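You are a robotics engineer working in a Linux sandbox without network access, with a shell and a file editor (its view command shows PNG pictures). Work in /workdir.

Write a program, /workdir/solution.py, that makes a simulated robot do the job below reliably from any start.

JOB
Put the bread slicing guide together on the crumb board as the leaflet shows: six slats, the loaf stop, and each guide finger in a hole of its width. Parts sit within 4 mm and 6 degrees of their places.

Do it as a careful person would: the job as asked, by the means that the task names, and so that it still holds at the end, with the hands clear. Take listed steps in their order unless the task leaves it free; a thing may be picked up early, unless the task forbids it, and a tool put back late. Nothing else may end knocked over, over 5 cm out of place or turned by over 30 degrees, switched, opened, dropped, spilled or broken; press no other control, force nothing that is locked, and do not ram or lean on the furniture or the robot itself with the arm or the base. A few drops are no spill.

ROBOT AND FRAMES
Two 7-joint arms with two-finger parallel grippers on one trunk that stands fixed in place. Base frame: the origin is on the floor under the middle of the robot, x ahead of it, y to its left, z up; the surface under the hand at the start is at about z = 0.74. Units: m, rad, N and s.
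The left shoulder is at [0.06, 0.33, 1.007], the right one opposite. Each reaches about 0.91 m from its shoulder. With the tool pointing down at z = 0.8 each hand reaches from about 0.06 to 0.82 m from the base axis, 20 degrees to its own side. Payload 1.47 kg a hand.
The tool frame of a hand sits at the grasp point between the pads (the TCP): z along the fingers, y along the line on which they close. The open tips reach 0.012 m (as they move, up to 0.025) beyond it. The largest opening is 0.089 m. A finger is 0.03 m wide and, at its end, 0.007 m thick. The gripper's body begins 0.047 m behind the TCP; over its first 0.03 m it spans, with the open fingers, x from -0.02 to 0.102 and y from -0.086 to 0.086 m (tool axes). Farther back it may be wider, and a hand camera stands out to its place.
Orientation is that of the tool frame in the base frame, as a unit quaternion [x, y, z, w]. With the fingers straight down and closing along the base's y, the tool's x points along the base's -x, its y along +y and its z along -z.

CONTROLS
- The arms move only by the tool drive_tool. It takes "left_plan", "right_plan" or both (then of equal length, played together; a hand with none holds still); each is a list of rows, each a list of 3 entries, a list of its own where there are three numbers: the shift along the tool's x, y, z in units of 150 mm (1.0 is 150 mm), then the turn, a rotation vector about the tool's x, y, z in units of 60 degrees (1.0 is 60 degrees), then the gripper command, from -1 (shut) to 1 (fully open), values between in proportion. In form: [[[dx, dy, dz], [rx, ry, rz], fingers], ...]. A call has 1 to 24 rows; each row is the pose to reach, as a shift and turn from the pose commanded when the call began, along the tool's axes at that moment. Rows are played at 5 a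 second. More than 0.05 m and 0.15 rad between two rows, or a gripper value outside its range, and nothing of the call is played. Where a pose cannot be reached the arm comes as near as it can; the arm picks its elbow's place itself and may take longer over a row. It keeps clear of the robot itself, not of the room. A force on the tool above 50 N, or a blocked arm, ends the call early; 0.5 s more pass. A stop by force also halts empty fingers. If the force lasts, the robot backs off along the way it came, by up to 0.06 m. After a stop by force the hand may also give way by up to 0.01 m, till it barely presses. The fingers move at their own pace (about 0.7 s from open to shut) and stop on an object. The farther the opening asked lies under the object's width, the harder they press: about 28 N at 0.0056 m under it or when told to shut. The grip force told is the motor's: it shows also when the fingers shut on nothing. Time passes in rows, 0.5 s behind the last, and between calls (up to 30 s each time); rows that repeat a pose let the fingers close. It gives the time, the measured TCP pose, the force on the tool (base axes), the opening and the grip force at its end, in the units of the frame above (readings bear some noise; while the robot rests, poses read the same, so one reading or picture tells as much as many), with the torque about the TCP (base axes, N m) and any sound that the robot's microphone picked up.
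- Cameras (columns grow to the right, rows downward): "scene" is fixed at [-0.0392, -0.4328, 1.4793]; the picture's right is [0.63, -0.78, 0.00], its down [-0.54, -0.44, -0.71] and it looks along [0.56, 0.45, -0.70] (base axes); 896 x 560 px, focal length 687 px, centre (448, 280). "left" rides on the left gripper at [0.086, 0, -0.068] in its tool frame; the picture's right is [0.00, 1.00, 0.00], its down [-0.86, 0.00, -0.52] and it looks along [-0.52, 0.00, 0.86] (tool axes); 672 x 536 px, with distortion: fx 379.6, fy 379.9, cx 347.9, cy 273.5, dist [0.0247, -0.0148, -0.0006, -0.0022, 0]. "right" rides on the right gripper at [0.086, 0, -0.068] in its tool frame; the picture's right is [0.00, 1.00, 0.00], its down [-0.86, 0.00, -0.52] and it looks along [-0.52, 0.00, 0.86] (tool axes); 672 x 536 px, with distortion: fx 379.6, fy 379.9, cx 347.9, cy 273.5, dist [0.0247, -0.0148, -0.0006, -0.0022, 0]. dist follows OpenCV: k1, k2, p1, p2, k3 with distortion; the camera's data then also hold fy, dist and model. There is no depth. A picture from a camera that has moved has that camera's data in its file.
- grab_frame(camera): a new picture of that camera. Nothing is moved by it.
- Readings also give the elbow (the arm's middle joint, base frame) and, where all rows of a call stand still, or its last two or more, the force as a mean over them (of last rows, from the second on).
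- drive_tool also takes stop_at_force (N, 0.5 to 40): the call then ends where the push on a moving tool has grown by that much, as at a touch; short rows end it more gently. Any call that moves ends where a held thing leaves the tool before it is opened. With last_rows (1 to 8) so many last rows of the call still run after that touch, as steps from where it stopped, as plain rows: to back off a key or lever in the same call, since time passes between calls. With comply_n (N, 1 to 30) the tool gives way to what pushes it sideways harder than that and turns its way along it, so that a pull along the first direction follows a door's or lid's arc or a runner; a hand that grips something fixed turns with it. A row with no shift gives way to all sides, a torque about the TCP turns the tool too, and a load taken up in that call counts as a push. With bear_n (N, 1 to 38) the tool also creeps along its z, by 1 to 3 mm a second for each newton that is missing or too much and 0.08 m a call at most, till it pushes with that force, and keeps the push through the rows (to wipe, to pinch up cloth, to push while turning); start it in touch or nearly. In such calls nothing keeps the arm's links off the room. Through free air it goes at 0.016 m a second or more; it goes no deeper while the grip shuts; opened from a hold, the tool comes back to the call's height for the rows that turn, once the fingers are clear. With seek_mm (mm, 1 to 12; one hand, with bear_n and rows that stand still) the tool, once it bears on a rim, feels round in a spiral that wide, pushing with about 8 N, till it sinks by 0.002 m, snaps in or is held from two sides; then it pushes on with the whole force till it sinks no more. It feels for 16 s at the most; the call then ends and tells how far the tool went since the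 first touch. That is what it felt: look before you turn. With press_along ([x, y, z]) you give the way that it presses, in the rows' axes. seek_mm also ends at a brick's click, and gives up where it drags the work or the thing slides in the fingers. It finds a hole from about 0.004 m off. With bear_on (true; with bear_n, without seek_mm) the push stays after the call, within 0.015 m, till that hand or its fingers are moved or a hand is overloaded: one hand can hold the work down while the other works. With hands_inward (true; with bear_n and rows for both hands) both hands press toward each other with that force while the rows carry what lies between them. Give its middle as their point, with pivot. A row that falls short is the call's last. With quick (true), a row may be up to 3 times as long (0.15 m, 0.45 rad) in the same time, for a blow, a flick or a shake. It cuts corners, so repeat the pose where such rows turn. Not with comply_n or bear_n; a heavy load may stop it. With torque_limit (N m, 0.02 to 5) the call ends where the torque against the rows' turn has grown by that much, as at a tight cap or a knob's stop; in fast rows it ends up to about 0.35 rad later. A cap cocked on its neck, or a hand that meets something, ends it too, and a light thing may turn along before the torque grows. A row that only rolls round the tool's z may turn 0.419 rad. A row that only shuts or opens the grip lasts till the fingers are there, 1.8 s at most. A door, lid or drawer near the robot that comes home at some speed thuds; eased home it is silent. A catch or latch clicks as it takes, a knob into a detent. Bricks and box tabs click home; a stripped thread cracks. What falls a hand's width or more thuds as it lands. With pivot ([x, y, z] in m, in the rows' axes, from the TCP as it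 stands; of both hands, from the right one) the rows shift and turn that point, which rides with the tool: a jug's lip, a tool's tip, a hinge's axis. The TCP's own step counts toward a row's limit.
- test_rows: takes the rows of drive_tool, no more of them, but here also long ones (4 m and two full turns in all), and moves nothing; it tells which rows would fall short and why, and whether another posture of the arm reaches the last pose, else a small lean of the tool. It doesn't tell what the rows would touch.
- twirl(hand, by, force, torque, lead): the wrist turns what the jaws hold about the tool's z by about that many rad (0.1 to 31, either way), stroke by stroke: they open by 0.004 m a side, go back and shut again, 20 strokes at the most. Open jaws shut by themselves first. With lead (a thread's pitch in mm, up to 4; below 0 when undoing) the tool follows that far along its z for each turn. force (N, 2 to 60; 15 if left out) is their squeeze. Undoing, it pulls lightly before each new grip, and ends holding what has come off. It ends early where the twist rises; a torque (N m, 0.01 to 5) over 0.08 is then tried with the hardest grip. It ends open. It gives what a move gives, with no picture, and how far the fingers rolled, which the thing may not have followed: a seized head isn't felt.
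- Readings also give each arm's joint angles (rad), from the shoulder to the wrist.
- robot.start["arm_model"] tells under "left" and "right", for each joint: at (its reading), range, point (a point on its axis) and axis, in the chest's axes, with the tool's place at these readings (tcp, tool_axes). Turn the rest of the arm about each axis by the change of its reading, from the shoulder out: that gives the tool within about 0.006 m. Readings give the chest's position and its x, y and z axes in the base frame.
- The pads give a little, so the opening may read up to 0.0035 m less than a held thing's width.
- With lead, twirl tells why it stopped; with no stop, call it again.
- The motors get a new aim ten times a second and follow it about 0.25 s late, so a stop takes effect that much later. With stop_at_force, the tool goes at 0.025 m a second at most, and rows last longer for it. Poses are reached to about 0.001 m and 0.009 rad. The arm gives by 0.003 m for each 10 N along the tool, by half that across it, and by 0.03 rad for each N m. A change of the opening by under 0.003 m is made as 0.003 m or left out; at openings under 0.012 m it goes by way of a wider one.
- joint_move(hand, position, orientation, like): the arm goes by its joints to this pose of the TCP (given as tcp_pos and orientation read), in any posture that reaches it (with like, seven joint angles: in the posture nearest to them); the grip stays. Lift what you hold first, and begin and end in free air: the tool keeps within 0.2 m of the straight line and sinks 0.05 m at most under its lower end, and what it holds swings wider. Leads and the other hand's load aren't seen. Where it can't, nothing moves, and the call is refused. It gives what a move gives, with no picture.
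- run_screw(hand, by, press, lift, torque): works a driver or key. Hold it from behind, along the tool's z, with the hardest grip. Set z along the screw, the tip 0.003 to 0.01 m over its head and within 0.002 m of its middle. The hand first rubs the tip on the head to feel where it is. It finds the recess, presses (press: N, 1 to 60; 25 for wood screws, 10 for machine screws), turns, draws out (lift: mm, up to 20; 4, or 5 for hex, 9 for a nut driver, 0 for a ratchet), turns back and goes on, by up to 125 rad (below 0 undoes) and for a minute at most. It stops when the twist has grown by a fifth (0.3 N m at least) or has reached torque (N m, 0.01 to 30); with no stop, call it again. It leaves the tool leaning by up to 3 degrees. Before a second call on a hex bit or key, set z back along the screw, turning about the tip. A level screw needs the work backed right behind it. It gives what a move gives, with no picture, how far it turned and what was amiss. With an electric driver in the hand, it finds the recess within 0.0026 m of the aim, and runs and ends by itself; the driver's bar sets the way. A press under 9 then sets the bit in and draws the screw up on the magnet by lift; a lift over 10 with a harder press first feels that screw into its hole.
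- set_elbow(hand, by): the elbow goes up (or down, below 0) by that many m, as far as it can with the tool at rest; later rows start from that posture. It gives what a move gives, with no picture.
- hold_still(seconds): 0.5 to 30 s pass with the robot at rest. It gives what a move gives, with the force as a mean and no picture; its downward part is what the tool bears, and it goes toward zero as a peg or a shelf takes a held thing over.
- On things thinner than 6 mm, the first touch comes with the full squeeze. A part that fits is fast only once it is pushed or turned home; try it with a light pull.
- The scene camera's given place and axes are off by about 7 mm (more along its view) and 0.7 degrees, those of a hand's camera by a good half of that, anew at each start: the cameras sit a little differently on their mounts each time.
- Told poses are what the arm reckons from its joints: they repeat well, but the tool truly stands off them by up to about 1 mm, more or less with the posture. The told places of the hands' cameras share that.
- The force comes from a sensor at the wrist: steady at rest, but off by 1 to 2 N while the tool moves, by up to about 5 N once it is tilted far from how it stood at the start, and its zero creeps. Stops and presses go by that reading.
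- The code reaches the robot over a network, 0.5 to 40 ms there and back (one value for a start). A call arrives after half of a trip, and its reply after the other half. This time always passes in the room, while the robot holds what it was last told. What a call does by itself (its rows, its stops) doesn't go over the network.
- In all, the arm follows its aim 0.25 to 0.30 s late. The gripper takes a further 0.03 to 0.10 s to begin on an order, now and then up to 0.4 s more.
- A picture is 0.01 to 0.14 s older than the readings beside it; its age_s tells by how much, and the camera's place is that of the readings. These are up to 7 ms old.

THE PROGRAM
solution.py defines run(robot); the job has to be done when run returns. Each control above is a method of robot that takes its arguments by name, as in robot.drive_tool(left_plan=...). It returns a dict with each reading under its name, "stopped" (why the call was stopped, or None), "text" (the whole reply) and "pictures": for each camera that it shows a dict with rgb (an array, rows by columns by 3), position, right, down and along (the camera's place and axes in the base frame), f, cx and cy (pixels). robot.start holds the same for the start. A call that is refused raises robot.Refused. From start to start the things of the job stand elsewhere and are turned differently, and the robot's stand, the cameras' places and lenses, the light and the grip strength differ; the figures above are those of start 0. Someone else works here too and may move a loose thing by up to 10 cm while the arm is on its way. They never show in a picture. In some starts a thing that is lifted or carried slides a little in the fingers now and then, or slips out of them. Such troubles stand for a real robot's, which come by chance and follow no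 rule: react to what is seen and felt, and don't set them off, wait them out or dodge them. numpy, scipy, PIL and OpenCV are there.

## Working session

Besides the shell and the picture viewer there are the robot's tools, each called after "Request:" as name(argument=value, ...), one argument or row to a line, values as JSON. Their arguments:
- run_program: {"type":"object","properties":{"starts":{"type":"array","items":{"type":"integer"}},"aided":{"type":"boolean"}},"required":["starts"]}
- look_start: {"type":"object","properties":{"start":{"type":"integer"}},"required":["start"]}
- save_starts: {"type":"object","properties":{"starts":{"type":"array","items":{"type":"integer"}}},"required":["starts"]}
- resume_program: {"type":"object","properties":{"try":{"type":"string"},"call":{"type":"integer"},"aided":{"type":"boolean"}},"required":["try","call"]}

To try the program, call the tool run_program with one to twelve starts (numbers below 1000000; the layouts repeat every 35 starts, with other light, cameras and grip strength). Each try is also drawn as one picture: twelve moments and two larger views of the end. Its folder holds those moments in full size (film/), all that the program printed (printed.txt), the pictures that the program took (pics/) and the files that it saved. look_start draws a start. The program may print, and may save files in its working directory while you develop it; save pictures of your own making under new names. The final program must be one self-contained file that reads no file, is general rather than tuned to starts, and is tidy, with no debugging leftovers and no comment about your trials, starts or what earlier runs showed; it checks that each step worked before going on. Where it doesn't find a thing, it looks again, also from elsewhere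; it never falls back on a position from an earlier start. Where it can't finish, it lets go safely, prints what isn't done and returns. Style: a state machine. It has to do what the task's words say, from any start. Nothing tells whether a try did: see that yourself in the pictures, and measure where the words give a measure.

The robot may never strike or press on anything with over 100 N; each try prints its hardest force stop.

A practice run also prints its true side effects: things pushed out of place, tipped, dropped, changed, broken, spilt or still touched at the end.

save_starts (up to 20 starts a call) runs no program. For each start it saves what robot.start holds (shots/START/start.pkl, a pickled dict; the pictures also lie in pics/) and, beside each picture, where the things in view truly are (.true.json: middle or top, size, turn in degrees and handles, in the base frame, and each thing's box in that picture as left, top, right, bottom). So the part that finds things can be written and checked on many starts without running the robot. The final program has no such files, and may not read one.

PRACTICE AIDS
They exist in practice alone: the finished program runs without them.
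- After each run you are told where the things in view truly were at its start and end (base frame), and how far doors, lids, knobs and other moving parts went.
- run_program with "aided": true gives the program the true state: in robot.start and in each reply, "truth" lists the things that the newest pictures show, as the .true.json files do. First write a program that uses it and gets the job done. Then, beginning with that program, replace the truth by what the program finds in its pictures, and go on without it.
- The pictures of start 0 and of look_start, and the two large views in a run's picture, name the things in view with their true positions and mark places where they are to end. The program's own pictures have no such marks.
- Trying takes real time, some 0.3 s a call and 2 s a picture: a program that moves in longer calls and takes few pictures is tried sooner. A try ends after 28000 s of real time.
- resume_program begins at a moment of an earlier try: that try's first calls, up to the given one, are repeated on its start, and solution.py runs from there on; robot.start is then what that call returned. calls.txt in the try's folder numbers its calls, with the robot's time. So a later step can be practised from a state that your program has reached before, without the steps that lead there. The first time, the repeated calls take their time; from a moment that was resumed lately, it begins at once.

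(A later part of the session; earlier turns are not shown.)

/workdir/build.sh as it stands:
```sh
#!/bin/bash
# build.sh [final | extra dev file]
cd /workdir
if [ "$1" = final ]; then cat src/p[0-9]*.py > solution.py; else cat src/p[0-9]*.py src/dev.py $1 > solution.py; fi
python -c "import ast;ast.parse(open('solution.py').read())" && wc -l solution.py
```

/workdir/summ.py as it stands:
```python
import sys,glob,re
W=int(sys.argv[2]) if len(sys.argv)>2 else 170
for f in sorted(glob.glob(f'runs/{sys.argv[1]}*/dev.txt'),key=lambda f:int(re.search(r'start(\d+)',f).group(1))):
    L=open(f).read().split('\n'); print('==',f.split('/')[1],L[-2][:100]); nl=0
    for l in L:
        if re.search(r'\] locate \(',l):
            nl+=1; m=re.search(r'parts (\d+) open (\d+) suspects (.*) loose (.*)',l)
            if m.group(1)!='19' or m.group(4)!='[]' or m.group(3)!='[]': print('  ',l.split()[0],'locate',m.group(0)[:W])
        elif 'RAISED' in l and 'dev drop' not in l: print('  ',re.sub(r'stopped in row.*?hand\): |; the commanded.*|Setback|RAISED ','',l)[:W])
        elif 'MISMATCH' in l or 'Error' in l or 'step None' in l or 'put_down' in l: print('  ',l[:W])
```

View /workdir/pics/e1.png

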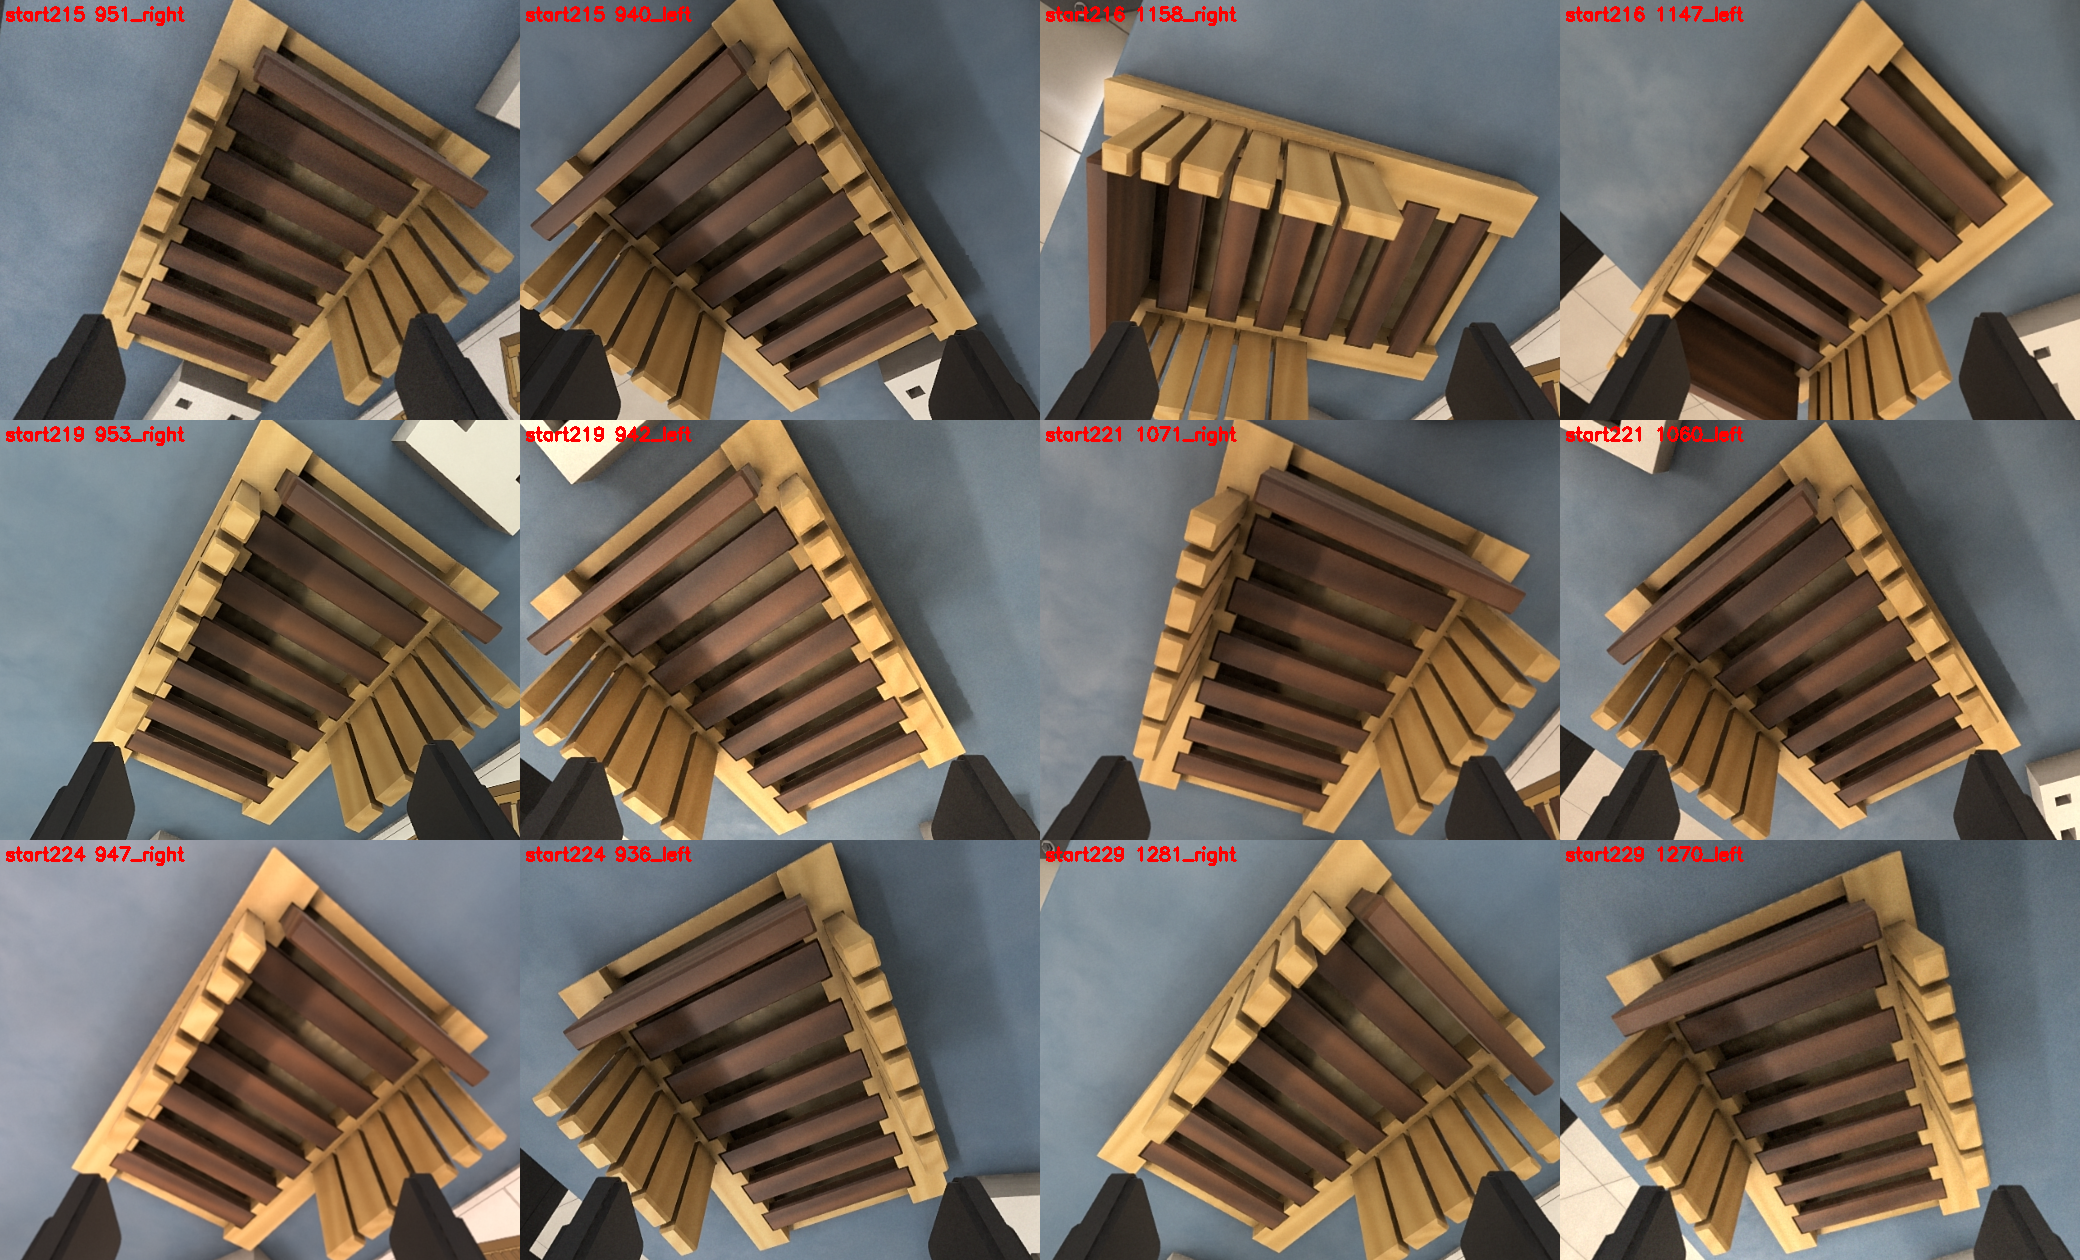

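View /workdir/pics/e2.png

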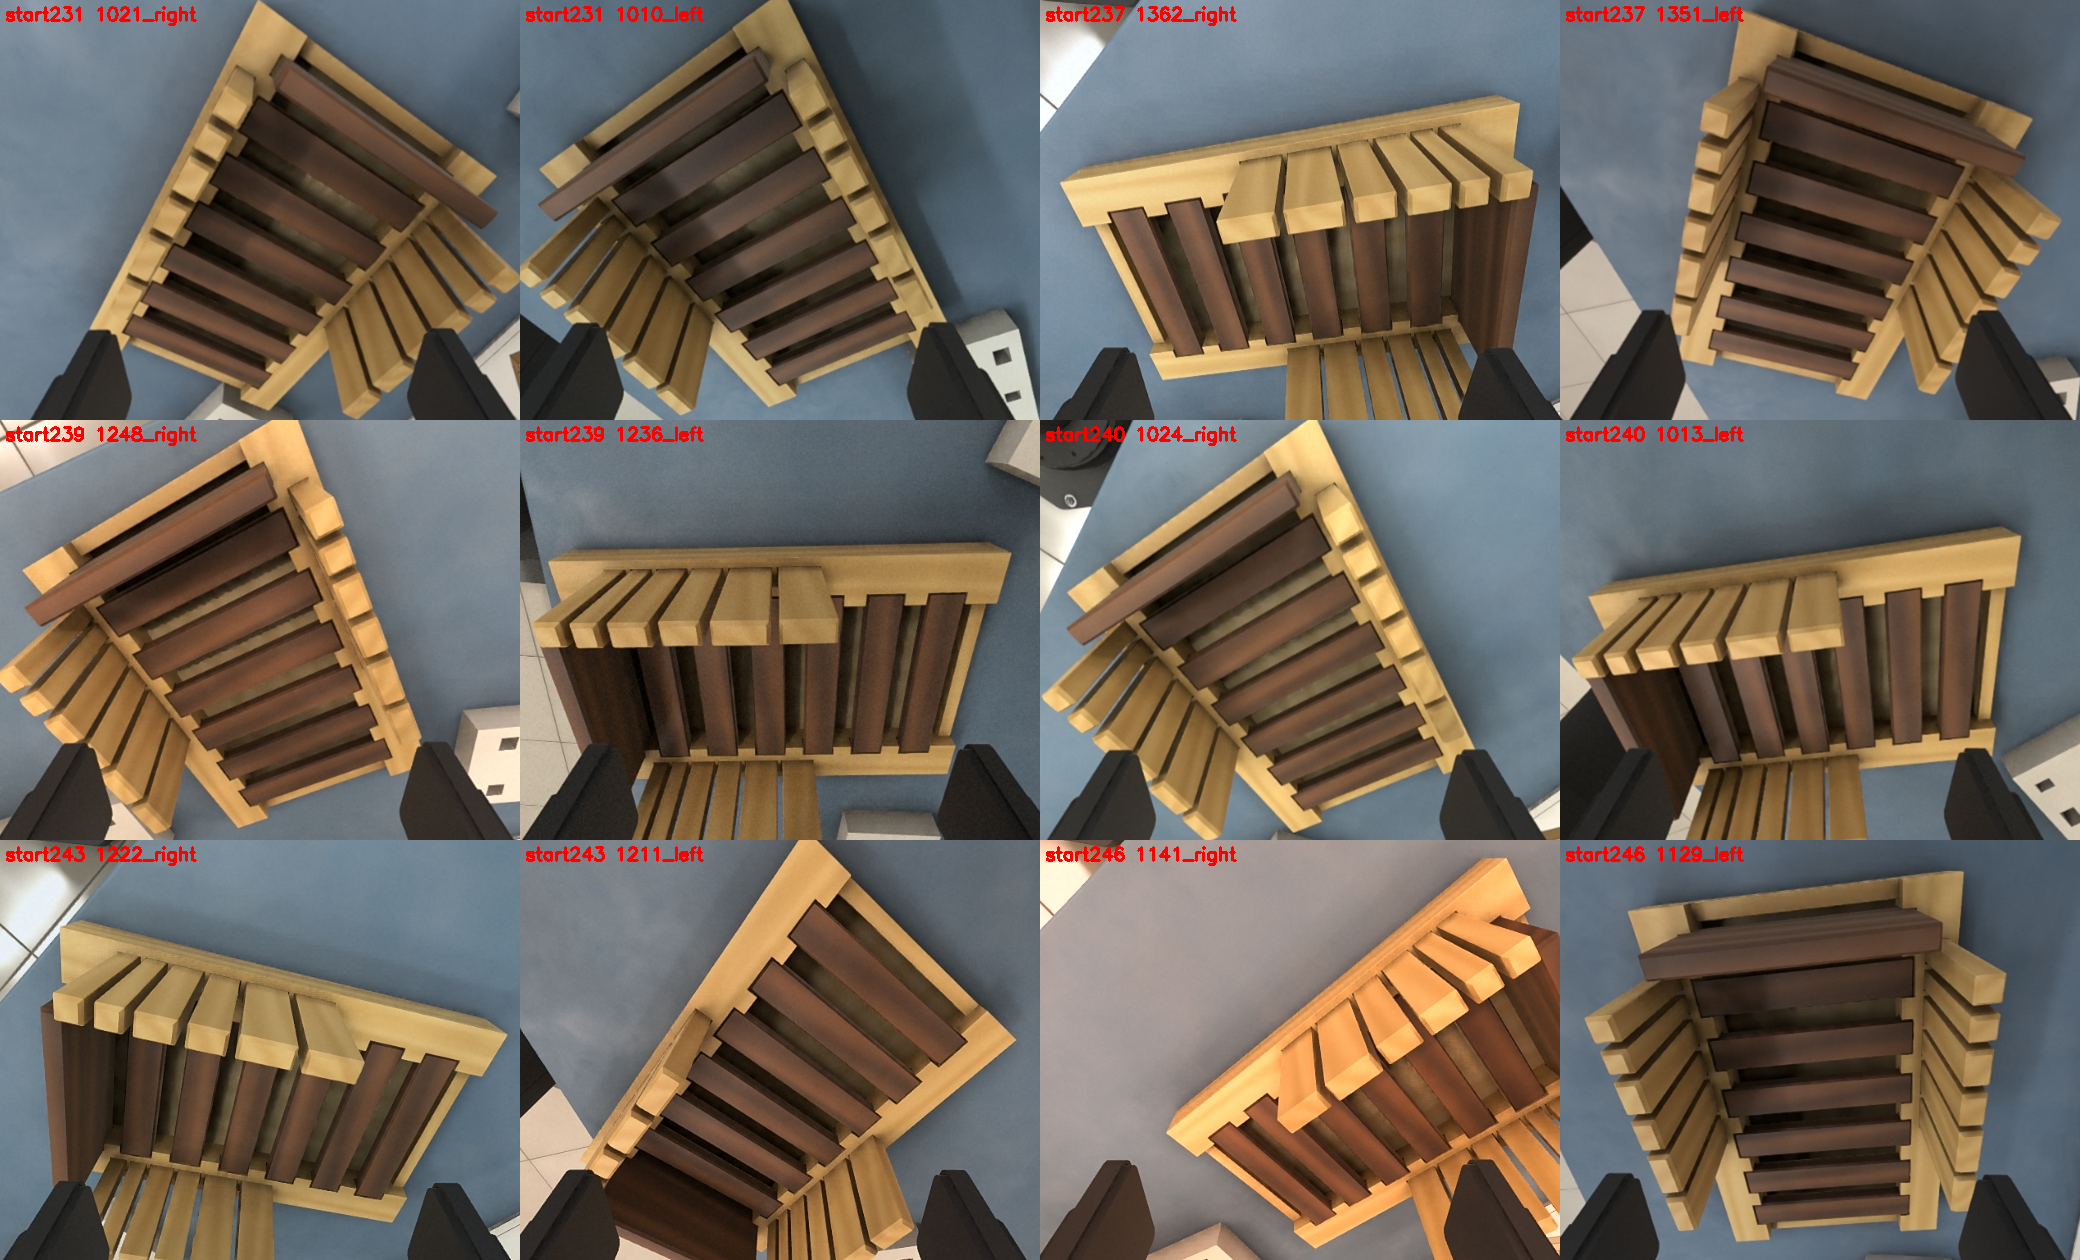

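```bash
cd /workdir && cp solution.py bak/v8/solution_final.py && ./build.sh && cat show.sh && cat src/dev.py
```

```text
2054 solution.py
show () 
{ 
    awk -v a=$2 -v b=$3 '{n=substr($1,2)+0; if(n>=a&&n<=b) print}' runs/$1/dev.txt | cut -c1-${4:-200}
}


# ================================================================ development hooks (left out of the final build)
import pickle as _pk, time as _tm, traceback as _tb
np.set_printoptions(precision=2, suppress=True, linewidth=200)
_D = dict(n=0, log=open('dev.txt', 'w'), truth=None, t=0, pics=[], job=None, state='', pic=None, drop=0)
def _log(*a):
    print('[%d %.0fs]' % (_D['n'], _D['t']), *a, file=_D['log'], flush=True)
def _tname(t): return t['name'].replace('board slat', 'slat')
def _held(truth):
    for h in _D['job'].hands:
        if h.load:
            want = (h.pose @ h.load.pose)[:3, 3]
            t = min((t for t in truth if _tname(t) == h.load.kind.name), key=lambda t: length(want - t['centre']), default=None)
            if t and length(want - t['centre']) < .07: _log('  T held', carry(invert(h.pose), np.array(t['centre'])) * 1e3, 'believed', h.load.pose[:3, 3] * 1e3, 'tilt', t.get('tilt'))
def _compare(job):
    for t in _D['truth'] or []:
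        c = [p for p in job.scene.parts + [job.scene.board] if p.kind.name == _tname(t)]
        e = min((length(p.position - t['centre']) for p in c), default=9)
        if e > .0035 and _tname(t) in [k.name for k in list(PARTS) + [BOARD]]: _log('  T MISMATCH %.1f' % (e * 1e3), t['name'], t['centre'], 'yaw', t.get('yaw'), 'tilt', t.get('tilt'))
class _Robot:
    def __init__(s, r): s.r, s.start, s.Refused = r, r.start, r.Refused
    def __getattr__(s, name):
        def call(**k):
            _D['n'] += 1
            R = getattr(s.r, name)(**k); _D['t'] = R.get('time', _D['t'])
            if R.get('truth'):
                _D['truth'] = R['truth']
                if name == 'grab_frame': _held(R['truth'])
            if R.get('stopped') and 'changed by as much' not in R['stopped']: _log('  stopped:', R['stopped'][:250])
            if 'heard' in R.get('text', ''): _log('  text:', [l for l in R['text'].split('\n') if 'heard' in l])
            if name != 'grab_frame': _D['last'] = R
            return R
        return call
def _vec(T): return np.r_[T[:3, 3] * 1e3, np.degrees(turn_of(T))]
def _snap(job):
    sc = job.scene
    return [(t.kind.name, t.pose.copy(), None if t.seat is None else t.seat.step or 0) for t in [sc.board] + sc.fixtures + sc.racks + sc.parts]
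_look = Hand.look
def _look2(self, *a, **k):
    s = _look(self, *a, **k); j = _D['job']
    _D['pics'].append(dict(n=_D['n'], hand=self.name, state=_D['state'], opening=self.opening, hidden=tuple(s.hidden), mount_error=self.mount_error, told_mount=self.told_mount,
                           load=self.load and (self.load.kind.name, self.load.pose.copy()), scene=_snap(j), truth=_D['truth'], tint=self.table_tint, light=self.table_light,
                           part=j.move and (j.move.part.kind.name, j.move.part.pose.copy())))
    _pk.dump(_D['pics'], open('pics.pkl', 'wb')); return s
Hand.look = _look2
_measure = measure
def measure(kind, guess, shots, *a, **k):
    f = _measure(kind, guess, shots, *a, **k)
    if _D['state'] not in ('locate', 'calibrate'): _log('  measure', kind.name, _vec(invert(guess) @ f.pose), 'support %.2f (%d of %d)' % (f.support, f.agreeing, f.sought))
    return f
_shows = Scene.shows
def _shows2(self, part, shots, *a):
    if _D['state'] != 'locate': _log('  shows %.2f' % min(s.agreement(part.kind, part.pose, self.boxes(part)) for s in shots))
    return _shows(self, part, shots, *a)
Scene.shows = _shows2
def _desc(p): return '%s %s up%s' % (p.kind.name, p.position.round(3).tolist(), p.pose[2, :3].round(2).tolist())
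def _wrap(name):
    f = getattr(Job, name)
    def g(self):
        _D['state'] = name; _D['job'] = self; t = _tm.process_time()
        try: r = f(self)
        except Exception as e:
            _log(name, 'RAISED', repr(e))
            if not isinstance(e, Setback): _log('UNEXPECTED', _tb.format_exc())
            if 'fell short' in repr(e):
                _log('   ', _D['last']['text'][:300].replace('\n', ' | '))
                for h in self.hands: _log('   ', h.name, _vec(h.pose), h.joints, np.array(h.posture(h.pose).joints(h.side)))
            raise
        m = self.move; x = ''
        if name in ('choose', 'put_back') and r.__name__ == 'approach' and isinstance(m, Nudge):
            x = 'NUDGE %s %s way %s pick %s' % (m.hand.name, _desc(m.part), m.way * 1e3, _vec(m.part.pose @ m.pick))
        elif name == 'choose' and r.__name__ == 'approach':
            T = m.seat.pose @ m.grasp
            x = '%s %s -> step %s %s lean %.0f cost %.2f open %.0f grasp %s' % (m.hand.name, _desc(m.part), m.seat.step, (m.seat.local[:2, 3] * 1e3).round().tolist() + [m.seat.hold[1]], np.degrees(np.arccos(-T[2, 2].clip(-1, 1))), m.cost, m.opening * 1e3, m.grasp[:3, 3] * 1e3)
            x += ' skew %.0f' % np.degrees(min(difference(m.pick, s @ m.grasp)[1] for s in m.part.kind.symmetries))
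        if name == 'grip': x = 'width %.1f' % (m.hand.opening * 1e3) + ' joints off ' + str(m.hand.joints - m.hand.posture(m.hand.pose).joints(m.hand.side))
        if name == 'locate':
            sc = self.scene; _compare(self)
            x = 'board %s parts %d open %d suspects %s loose %s' % (_vec(sc.board.pose), len(sc.parts), len(sc.open_seats()), np.round(sc.suspects, 3).tolist(), [_desc(p) for p in sc.parts if not p.seat and (p.kind in FINGERS or abs(p.pose[2, 2]) < .99 or p in sc.strays())])
            _pk.dump(_snap(self), open('scene%d.pkl' % _D['n'], 'wb'))
        if name == 'report': _compare(self); x = 'open %d' % len(self.scene.open_seats())
        _log(name, '(%.1f)' % (_tm.process_time() - t), x); return r
    g.__name__ = name; setattr(Job, name, g)
for _n in 'withdraw survey look_closely calibrate locate choose approach grip put_back nudge carry align insert release recover put_down report'.split(): _wrap(_n)
_feel = Hand.feel
def _feel2(self, goal, force):
    r = _feel(self, goal, force); L = _D['last']
    if _D['state'] == 'insert' or r: _log('  feel: off goal', (self.pose - goal)[:3, 3] * 1e3, 'force', np.array(L[self.name + '_force']), 'width %.1f' % (self.opening * 1e3))
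    return r
Hand.feel = _feel2
_weight = Hand.weight
def _weight2(self):
    w = _weight(self)
    if self.asked_opening == 0: _log('  weight %.2f width %.1f' % (w - _D['tare'], self.opening * 1e3), _D['job'].move.part.kind.name)
    _D['tare'] = w; return w
Hand.weight = _weight2
_drag = Hand.drag
def _drag2(self, way):
    p = self.pose; _drag(self, way); _log('  drag', (self.pose - p)[:3, 3] * 1e3, _D['last']['text'][:400].replace('\n', ' | '))
Hand.drag = _drag2
_follow = Hand.follow
def _follow2(self, path, pace=0.04):
    """Practice only: lets the load fall somewhere on the way, to exercise the recovery."""
    rng = _D['rng']
    if self.load and _D['state'] in ('carry', 'align') and rng.random() < _D['drop'] * min(1, .25 + difference(path[0], path[-1])[0] / .2):
        cut = rng.integers(2, len(path) + 1); _follow(self, path[:cut], pace)
        self.set_opening(self.opening + .012); self.set_opening(0)
        _log('  DEV DROP at', (self.pose @ self.load.pose)[:3, 3] * 1e3); raise Setback('dev drop')
    return _follow(self, path, pace)
Hand.follow = _follow2
def run(robot):
    r = _Robot(robot); r.start = dict(r.start)
    if 'left' not in r.start.get('pictures', {}) or 'right' not in r.start['pictures']:
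        r.start['pictures'] = {c: robot.grab_frame(camera=c)['pictures'][c] for c in ('left', 'right')}
        r.start.update({k: v for k, v in robot.hold_still(seconds=0.5).items() if k != 'pictures'})
    _D['rng'] = np.random.default_rng(int(r.start['pictures']['left']['rgb'].sum()) + _D.get('seed', 0))
    try:
        job = _D['job'] = Job(r)
        if 'resume' in _D: _D['resume'](job)
        job.run()
    except Exception:
        _log(_tb.format_exc()); raise
```

Request:
run_program(
  starts=[237,216,229,246],
  aided=true,
)

```text
start 237: the program ran to its end; ended at 2089 s after 1541 calls; force stops 0; side effects: none; picture: runs/029_start237/film.png
truly, at the start (base frame, m): crumb board middle [0.595, 0.053, 0.756], turned -122.0 degrees; board slat middle [0.472, 0.42, 0.746], turned 171.0 degrees; board slat middle [0.499, -0.343, 0.746], turned -172.0 degrees; board slat middle [0.544, 0.353, 0.746], turned 2.0 degrees; board slat middle [0.555, -0.198, 0.746], turned 3.0 degrees; board slat middle [0.596, 0.318, 0.746], turned -1.0 degrees; board slat middle [0.636, -0.268, 0.746], turned 10.0 degrees; loaf stop middle [0.778, -0.024, 0.78], turned -2.0 degrees; narrow guide finger middle [0.786, -0.223, 0.798], turned -89.0 degrees; narrow guide finger middle [0.729, -0.164, 0.798], turned -89.0 degrees; medium guide finger middle [0.785, -0.163, 0.798], turned -89.0 degrees; medium guide finger middle [0.788, -0.283, 0.798], turned -89.0 degrees; wide guide finger middle [0.732, -0.284, 0.798], turned -89.0 degrees; wide guide finger middle [0.73, -0.224, 0.798], turned -89.0 degrees; narrow guide finger middle [0.655, 0.276, 0.798], turned -94.0 degrees; narrow guide finger middle [0.711, 0.272, 0.798], turned -94.0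 degrees
truly, at the end (base frame, m): crumb board middle [0.595, 0.053, 0.756], turned -122.0 degrees; board slat middle [0.642, 0.127, 0.766], turned 58.0 degrees; board slat middle [0.559, -0.005, 0.766], turned 58.0 degrees; board slat middle [0.621, 0.094, 0.766], turned 58.0 degrees; board slat middle [0.6, 0.061, 0.766], turned 58.0 degrees; board slat middle [0.539, -0.039, 0.766], turned 58.0 degrees; board slat middle [0.58, 0.028, 0.766], turned -122.0 degrees; loaf stop middle [0.658, 0.154, 0.79], turned 58.0 degrees; narrow guide finger middle [0.58, 0.181, 0.802], turned 58.0 degrees; narrow guide finger middle [0.572, 0.167, 0.802], turned -122.0 degrees; medium guide finger middle [0.562, 0.151, 0.802], turned 58.0 degrees; medium guide finger middle [0.55, 0.132, 0.802], turned 58.0 degrees; wide guide finger middle [0.536, 0.111, 0.802], turned 58.0 degrees; wide guide finger middle [0.521, 0.085, 0.802], turned -122.0 degrees; narrow guide finger middle [0.708, 0.082, 0.802], turned -122.0 degrees; narrow guide finger middle [0.716, 0.097, 0.802], turned 58.0 degrees
approach: the slat is not where it was
carry: the wide guide finger cannot be brought into its seat
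carry: the wide guide finger cannot be brought into its seat
carry: the wide guide finger cannot be brought into its seat
The slicing guide is put together.

start 216: the program ran to its end; ended at 1343 s after 962 calls; force stops 0; side effects: none; picture: runs/029_start216/film.png
truly, at the start (base frame, m): crumb board middle [0.58, -0.073, 0.756], turned 20.0 degrees; board slat middle [0.465, 0.232, 0.746], turned -172.0 degrees; board slat middle [0.548, -0.31, 0.746], turned -64.0 degrees; board slat middle [0.562, 0.318, 0.746], turned -43.0 degrees; board slat middle [0.548, -0.464, 0.746], turned -80.0 degrees; board slat middle [0.889, 0.277, 0.746], turned 8.0 degrees; board slat middle [0.85, -0.383, 0.746], turned 11.0 degrees; loaf stop middle [0.772, -0.041, 0.78], turned -5.0 degrees; narrow guide finger middle [0.754, -0.323, 0.798], turned -94.0 degrees; narrow guide finger middle [0.703, -0.259, 0.798], turned -94.0 degrees; medium guide finger middle [0.759, -0.263, 0.798], turned -94.0 degrees; medium guide finger middle [0.75, -0.383, 0.798], turned -94.0 degrees; wide guide finger middle [0.694, -0.379, 0.798], turned -94.0 degrees; wide guide finger middle [0.698, -0.319, 0.798], turned -94.0 degrees; narrow guide finger middle [0.676, 0.212, 0.798], turned -86.0 degrees; narrow guide finger middle [0.732, 0.216, 0.798], turned -86.0 degrees
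truly, at the end (base frame, m): crumb board middle [0.58, -0.073, 0.756], turned 20.0 degrees; board slat middle [0.607, -0.063, 0.766], turned -160.0 degrees; board slat middle [0.497, -0.103, 0.766], turned 20.0 degrees; board slat middle [0.534, -0.09, 0.766], turned -160.0 degrees; board slat middle [0.571, -0.077, 0.766], turned 20.0 degrees; board slat middle [0.68, -0.037, 0.766], turned 20.0 degrees; board slat middle [0.644, -0.05, 0.766], turned -160.0 degrees; loaf stop middle [0.468, -0.114, 0.79], turned 20.0 degrees; narrow guide finger middle [0.512, -0.184, 0.802], turned -160.0 degrees; narrow guide finger middle [0.527, -0.178, 0.802], turned 20.0 degrees; medium guide finger middle [0.545, -0.171, 0.802], turned -160.0 degrees; medium guide finger middle [0.566, -0.163, 0.802], turned 20.0 degrees; wide guide finger middle [0.59, -0.155, 0.802], turned -160.0 degrees; wide guide finger middle [0.618, -0.145, 0.802], turned 20.0 degrees; narrow guide finger middle [0.472, -0.027, 0.802], turned 20.0 degrees; narrow guide finger middle [0.457, -0.033, 0.802], turned 20.0 degrees
approach: the slat is not where it was
The slicing guide is put together.

start 229: the program ran to its end; ended at 1335 s after 1021 calls; force stops 0; side effects: none; picture: runs/029_start229/film.png
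truly, at the start (base frame, m): crumb board middle [0.616, 0.003, 0.756], turned -92.0 degrees; board slat middle [0.485, 0.135, 0.746], turned -174.0 degrees; board slat middle [0.461, -0.162, 0.746], turned -169.0 degrees; board slat middle [0.501, 0.325, 0.746], turned -162.0 degrees; board slat middle [0.524, -0.286, 0.746], turned 2.0 degrees; board slat middle [0.592, 0.322, 0.746], turned -162.0 degrees; board slat middle [0.57, -0.311, 0.746], turned 1.0 degrees; loaf stop middle [0.795, -0.036, 0.78], turned 13.0 degrees; narrow guide finger middle [0.72, -0.324, 0.798], turned -86.0 degrees; narrow guide finger middle [0.66, -0.268, 0.798], turned -86.0 degrees; medium guide finger middle [0.716, -0.265, 0.798], turned -86.0 degrees; medium guide finger middle [0.724, -0.384, 0.798], turned -86.0 degrees; wide guide finger middle [0.668, -0.388, 0.798], turned -86.0 degrees; wide guide finger middle [0.664, -0.328, 0.798], turned -86.0 degrees; narrow guide finger middle [0.748, 0.197, 0.798], turned -78.0 degrees; narrow guide finger middle [0.802, 0.209, 0.798], turned -78.0 degrees
truly, at the end (base frame, m): crumb board middle [0.616, 0.003, 0.756], turned -92.0 degrees; board slat middle [0.617, 0.053, 0.766], turned -92.0 degrees; board slat middle [0.617, 0.014, 0.766], turned 88.0 degrees; board slat middle [0.619, 0.091, 0.766], turned 89.0 degrees; board slat middle [0.613, -0.104, 0.766], turned 88.0 degrees; board slat middle [0.616, -0.026, 0.766], turned -91.0 degrees; board slat middle [0.614, -0.065, 0.766], turned -92.0 degrees; loaf stop middle [0.62, 0.122, 0.79], turned 88.0 degrees; narrow guide finger middle [0.538, 0.091, 0.802], turned -92.0 degrees; narrow guide finger middle [0.539, 0.106, 0.802], turned 88.0 degrees; medium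 guide finger middle [0.537, 0.05, 0.802], turned 88.0 degrees; medium guide finger middle [0.538, 0.072, 0.802], turned 88.0 degrees; wide guide finger middle [0.536, -0.006, 0.802], turned 88.0 degrees; wide guide finger middle [0.537, 0.023, 0.802], turned 88.0 degrees; narrow guide finger middle [0.699, 0.086, 0.802], turned -92.0 degrees; narrow guide finger middle [0.699, 0.102, 0.802], turned -92.0 degrees
grip: the narrow guide finger has left the hand
The slicing guide is put together.

start 246: the program ran to its end; ended at 1376 s after 1014 calls; force stops 0; side effects: none; picture: runs/029_start246/film.png
truly, at the start (base frame, m): crumb board middle [0.645, 0.172, 0.756], turned -86.0 degrees; board slat middle [0.477, 0.178, 0.746], turned 38.0 degrees; board slat middle [0.568, -0.106, 0.746], turned -4.0 degrees; board slat middle [0.458, 0.4, 0.746], turned 170.0 degrees; board slat middle [0.478, 0.025, 0.746], turned 146.0 degrees; board slat middle [0.543, 0.404, 0.746], turned 9.0 degrees; board slat middle [0.554, -0.219, 0.746], turned -91.0 degrees; loaf stop middle [0.803, 0.081, 0.78], turned 11.0 degrees; narrow guide finger middle [0.755, -0.132, 0.798], turned -95.0 degrees; narrow guide finger middle [0.704, -0.067, 0.798], turned -95.0 degrees; medium guide finger middle [0.76, -0.072, 0.798], turned -95.0 degrees; medium guide finger middle [0.75, -0.191, 0.798], turned -95.0 degrees; wide guide finger middle [0.694, -0.187, 0.798], turned -95.0 degrees; wide guide finger middle [0.699, -0.127, 0.798], turned -95.0 degrees; narrow guide finger middle [0.633, 0.42, 0.798], turned -78.0 degrees; narrow guide finger middle [0.688, 0.432, 0.798], turned -78.0 degrees
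truly, at the end (base frame, m): crumb board middle [0.645, 0.172, 0.756], turned -86.0 degrees; board slat middle [0.639, 0.26, 0.766], turned -86.0 degrees; board slat middle [0.65, 0.105, 0.766], turned 94.0 degrees; board slat middle [0.647, 0.143, 0.766], turned -86.0 degrees; board slat middle [0.641, 0.221, 0.766], turned 94.0 degrees; board slat middle [0.644, 0.182, 0.766], turned 94.0 degrees; board slat middle [0.653, 0.066, 0.766], turned -86.0 degrees; loaf stop middle [0.637, 0.291, 0.79], turned 94.0 degrees; narrow guide finger middle [0.558, 0.267, 0.803], turned -86.0 degrees; narrow guide finger middle [0.559, 0.251, 0.802], turned -86.0 degrees; medium guide finger middle [0.56, 0.232, 0.802], turned -86.0 degrees; medium guide finger middle [0.562, 0.211, 0.802], turned -86.0 degrees; wide guide finger middle [0.565, 0.154, 0.802], turned -86.0 degrees; wide guide finger middle [0.563, 0.184, 0.802], turned -86.0 degrees; narrow guide finger middle [0.717, 0.279, 0.802], turned -86.0 degrees; narrow guide finger middle [0.718, 0.263, 0.802], turned -86.0 degrees
approach: the slat is not where it was
The slicing guide is put together.
```

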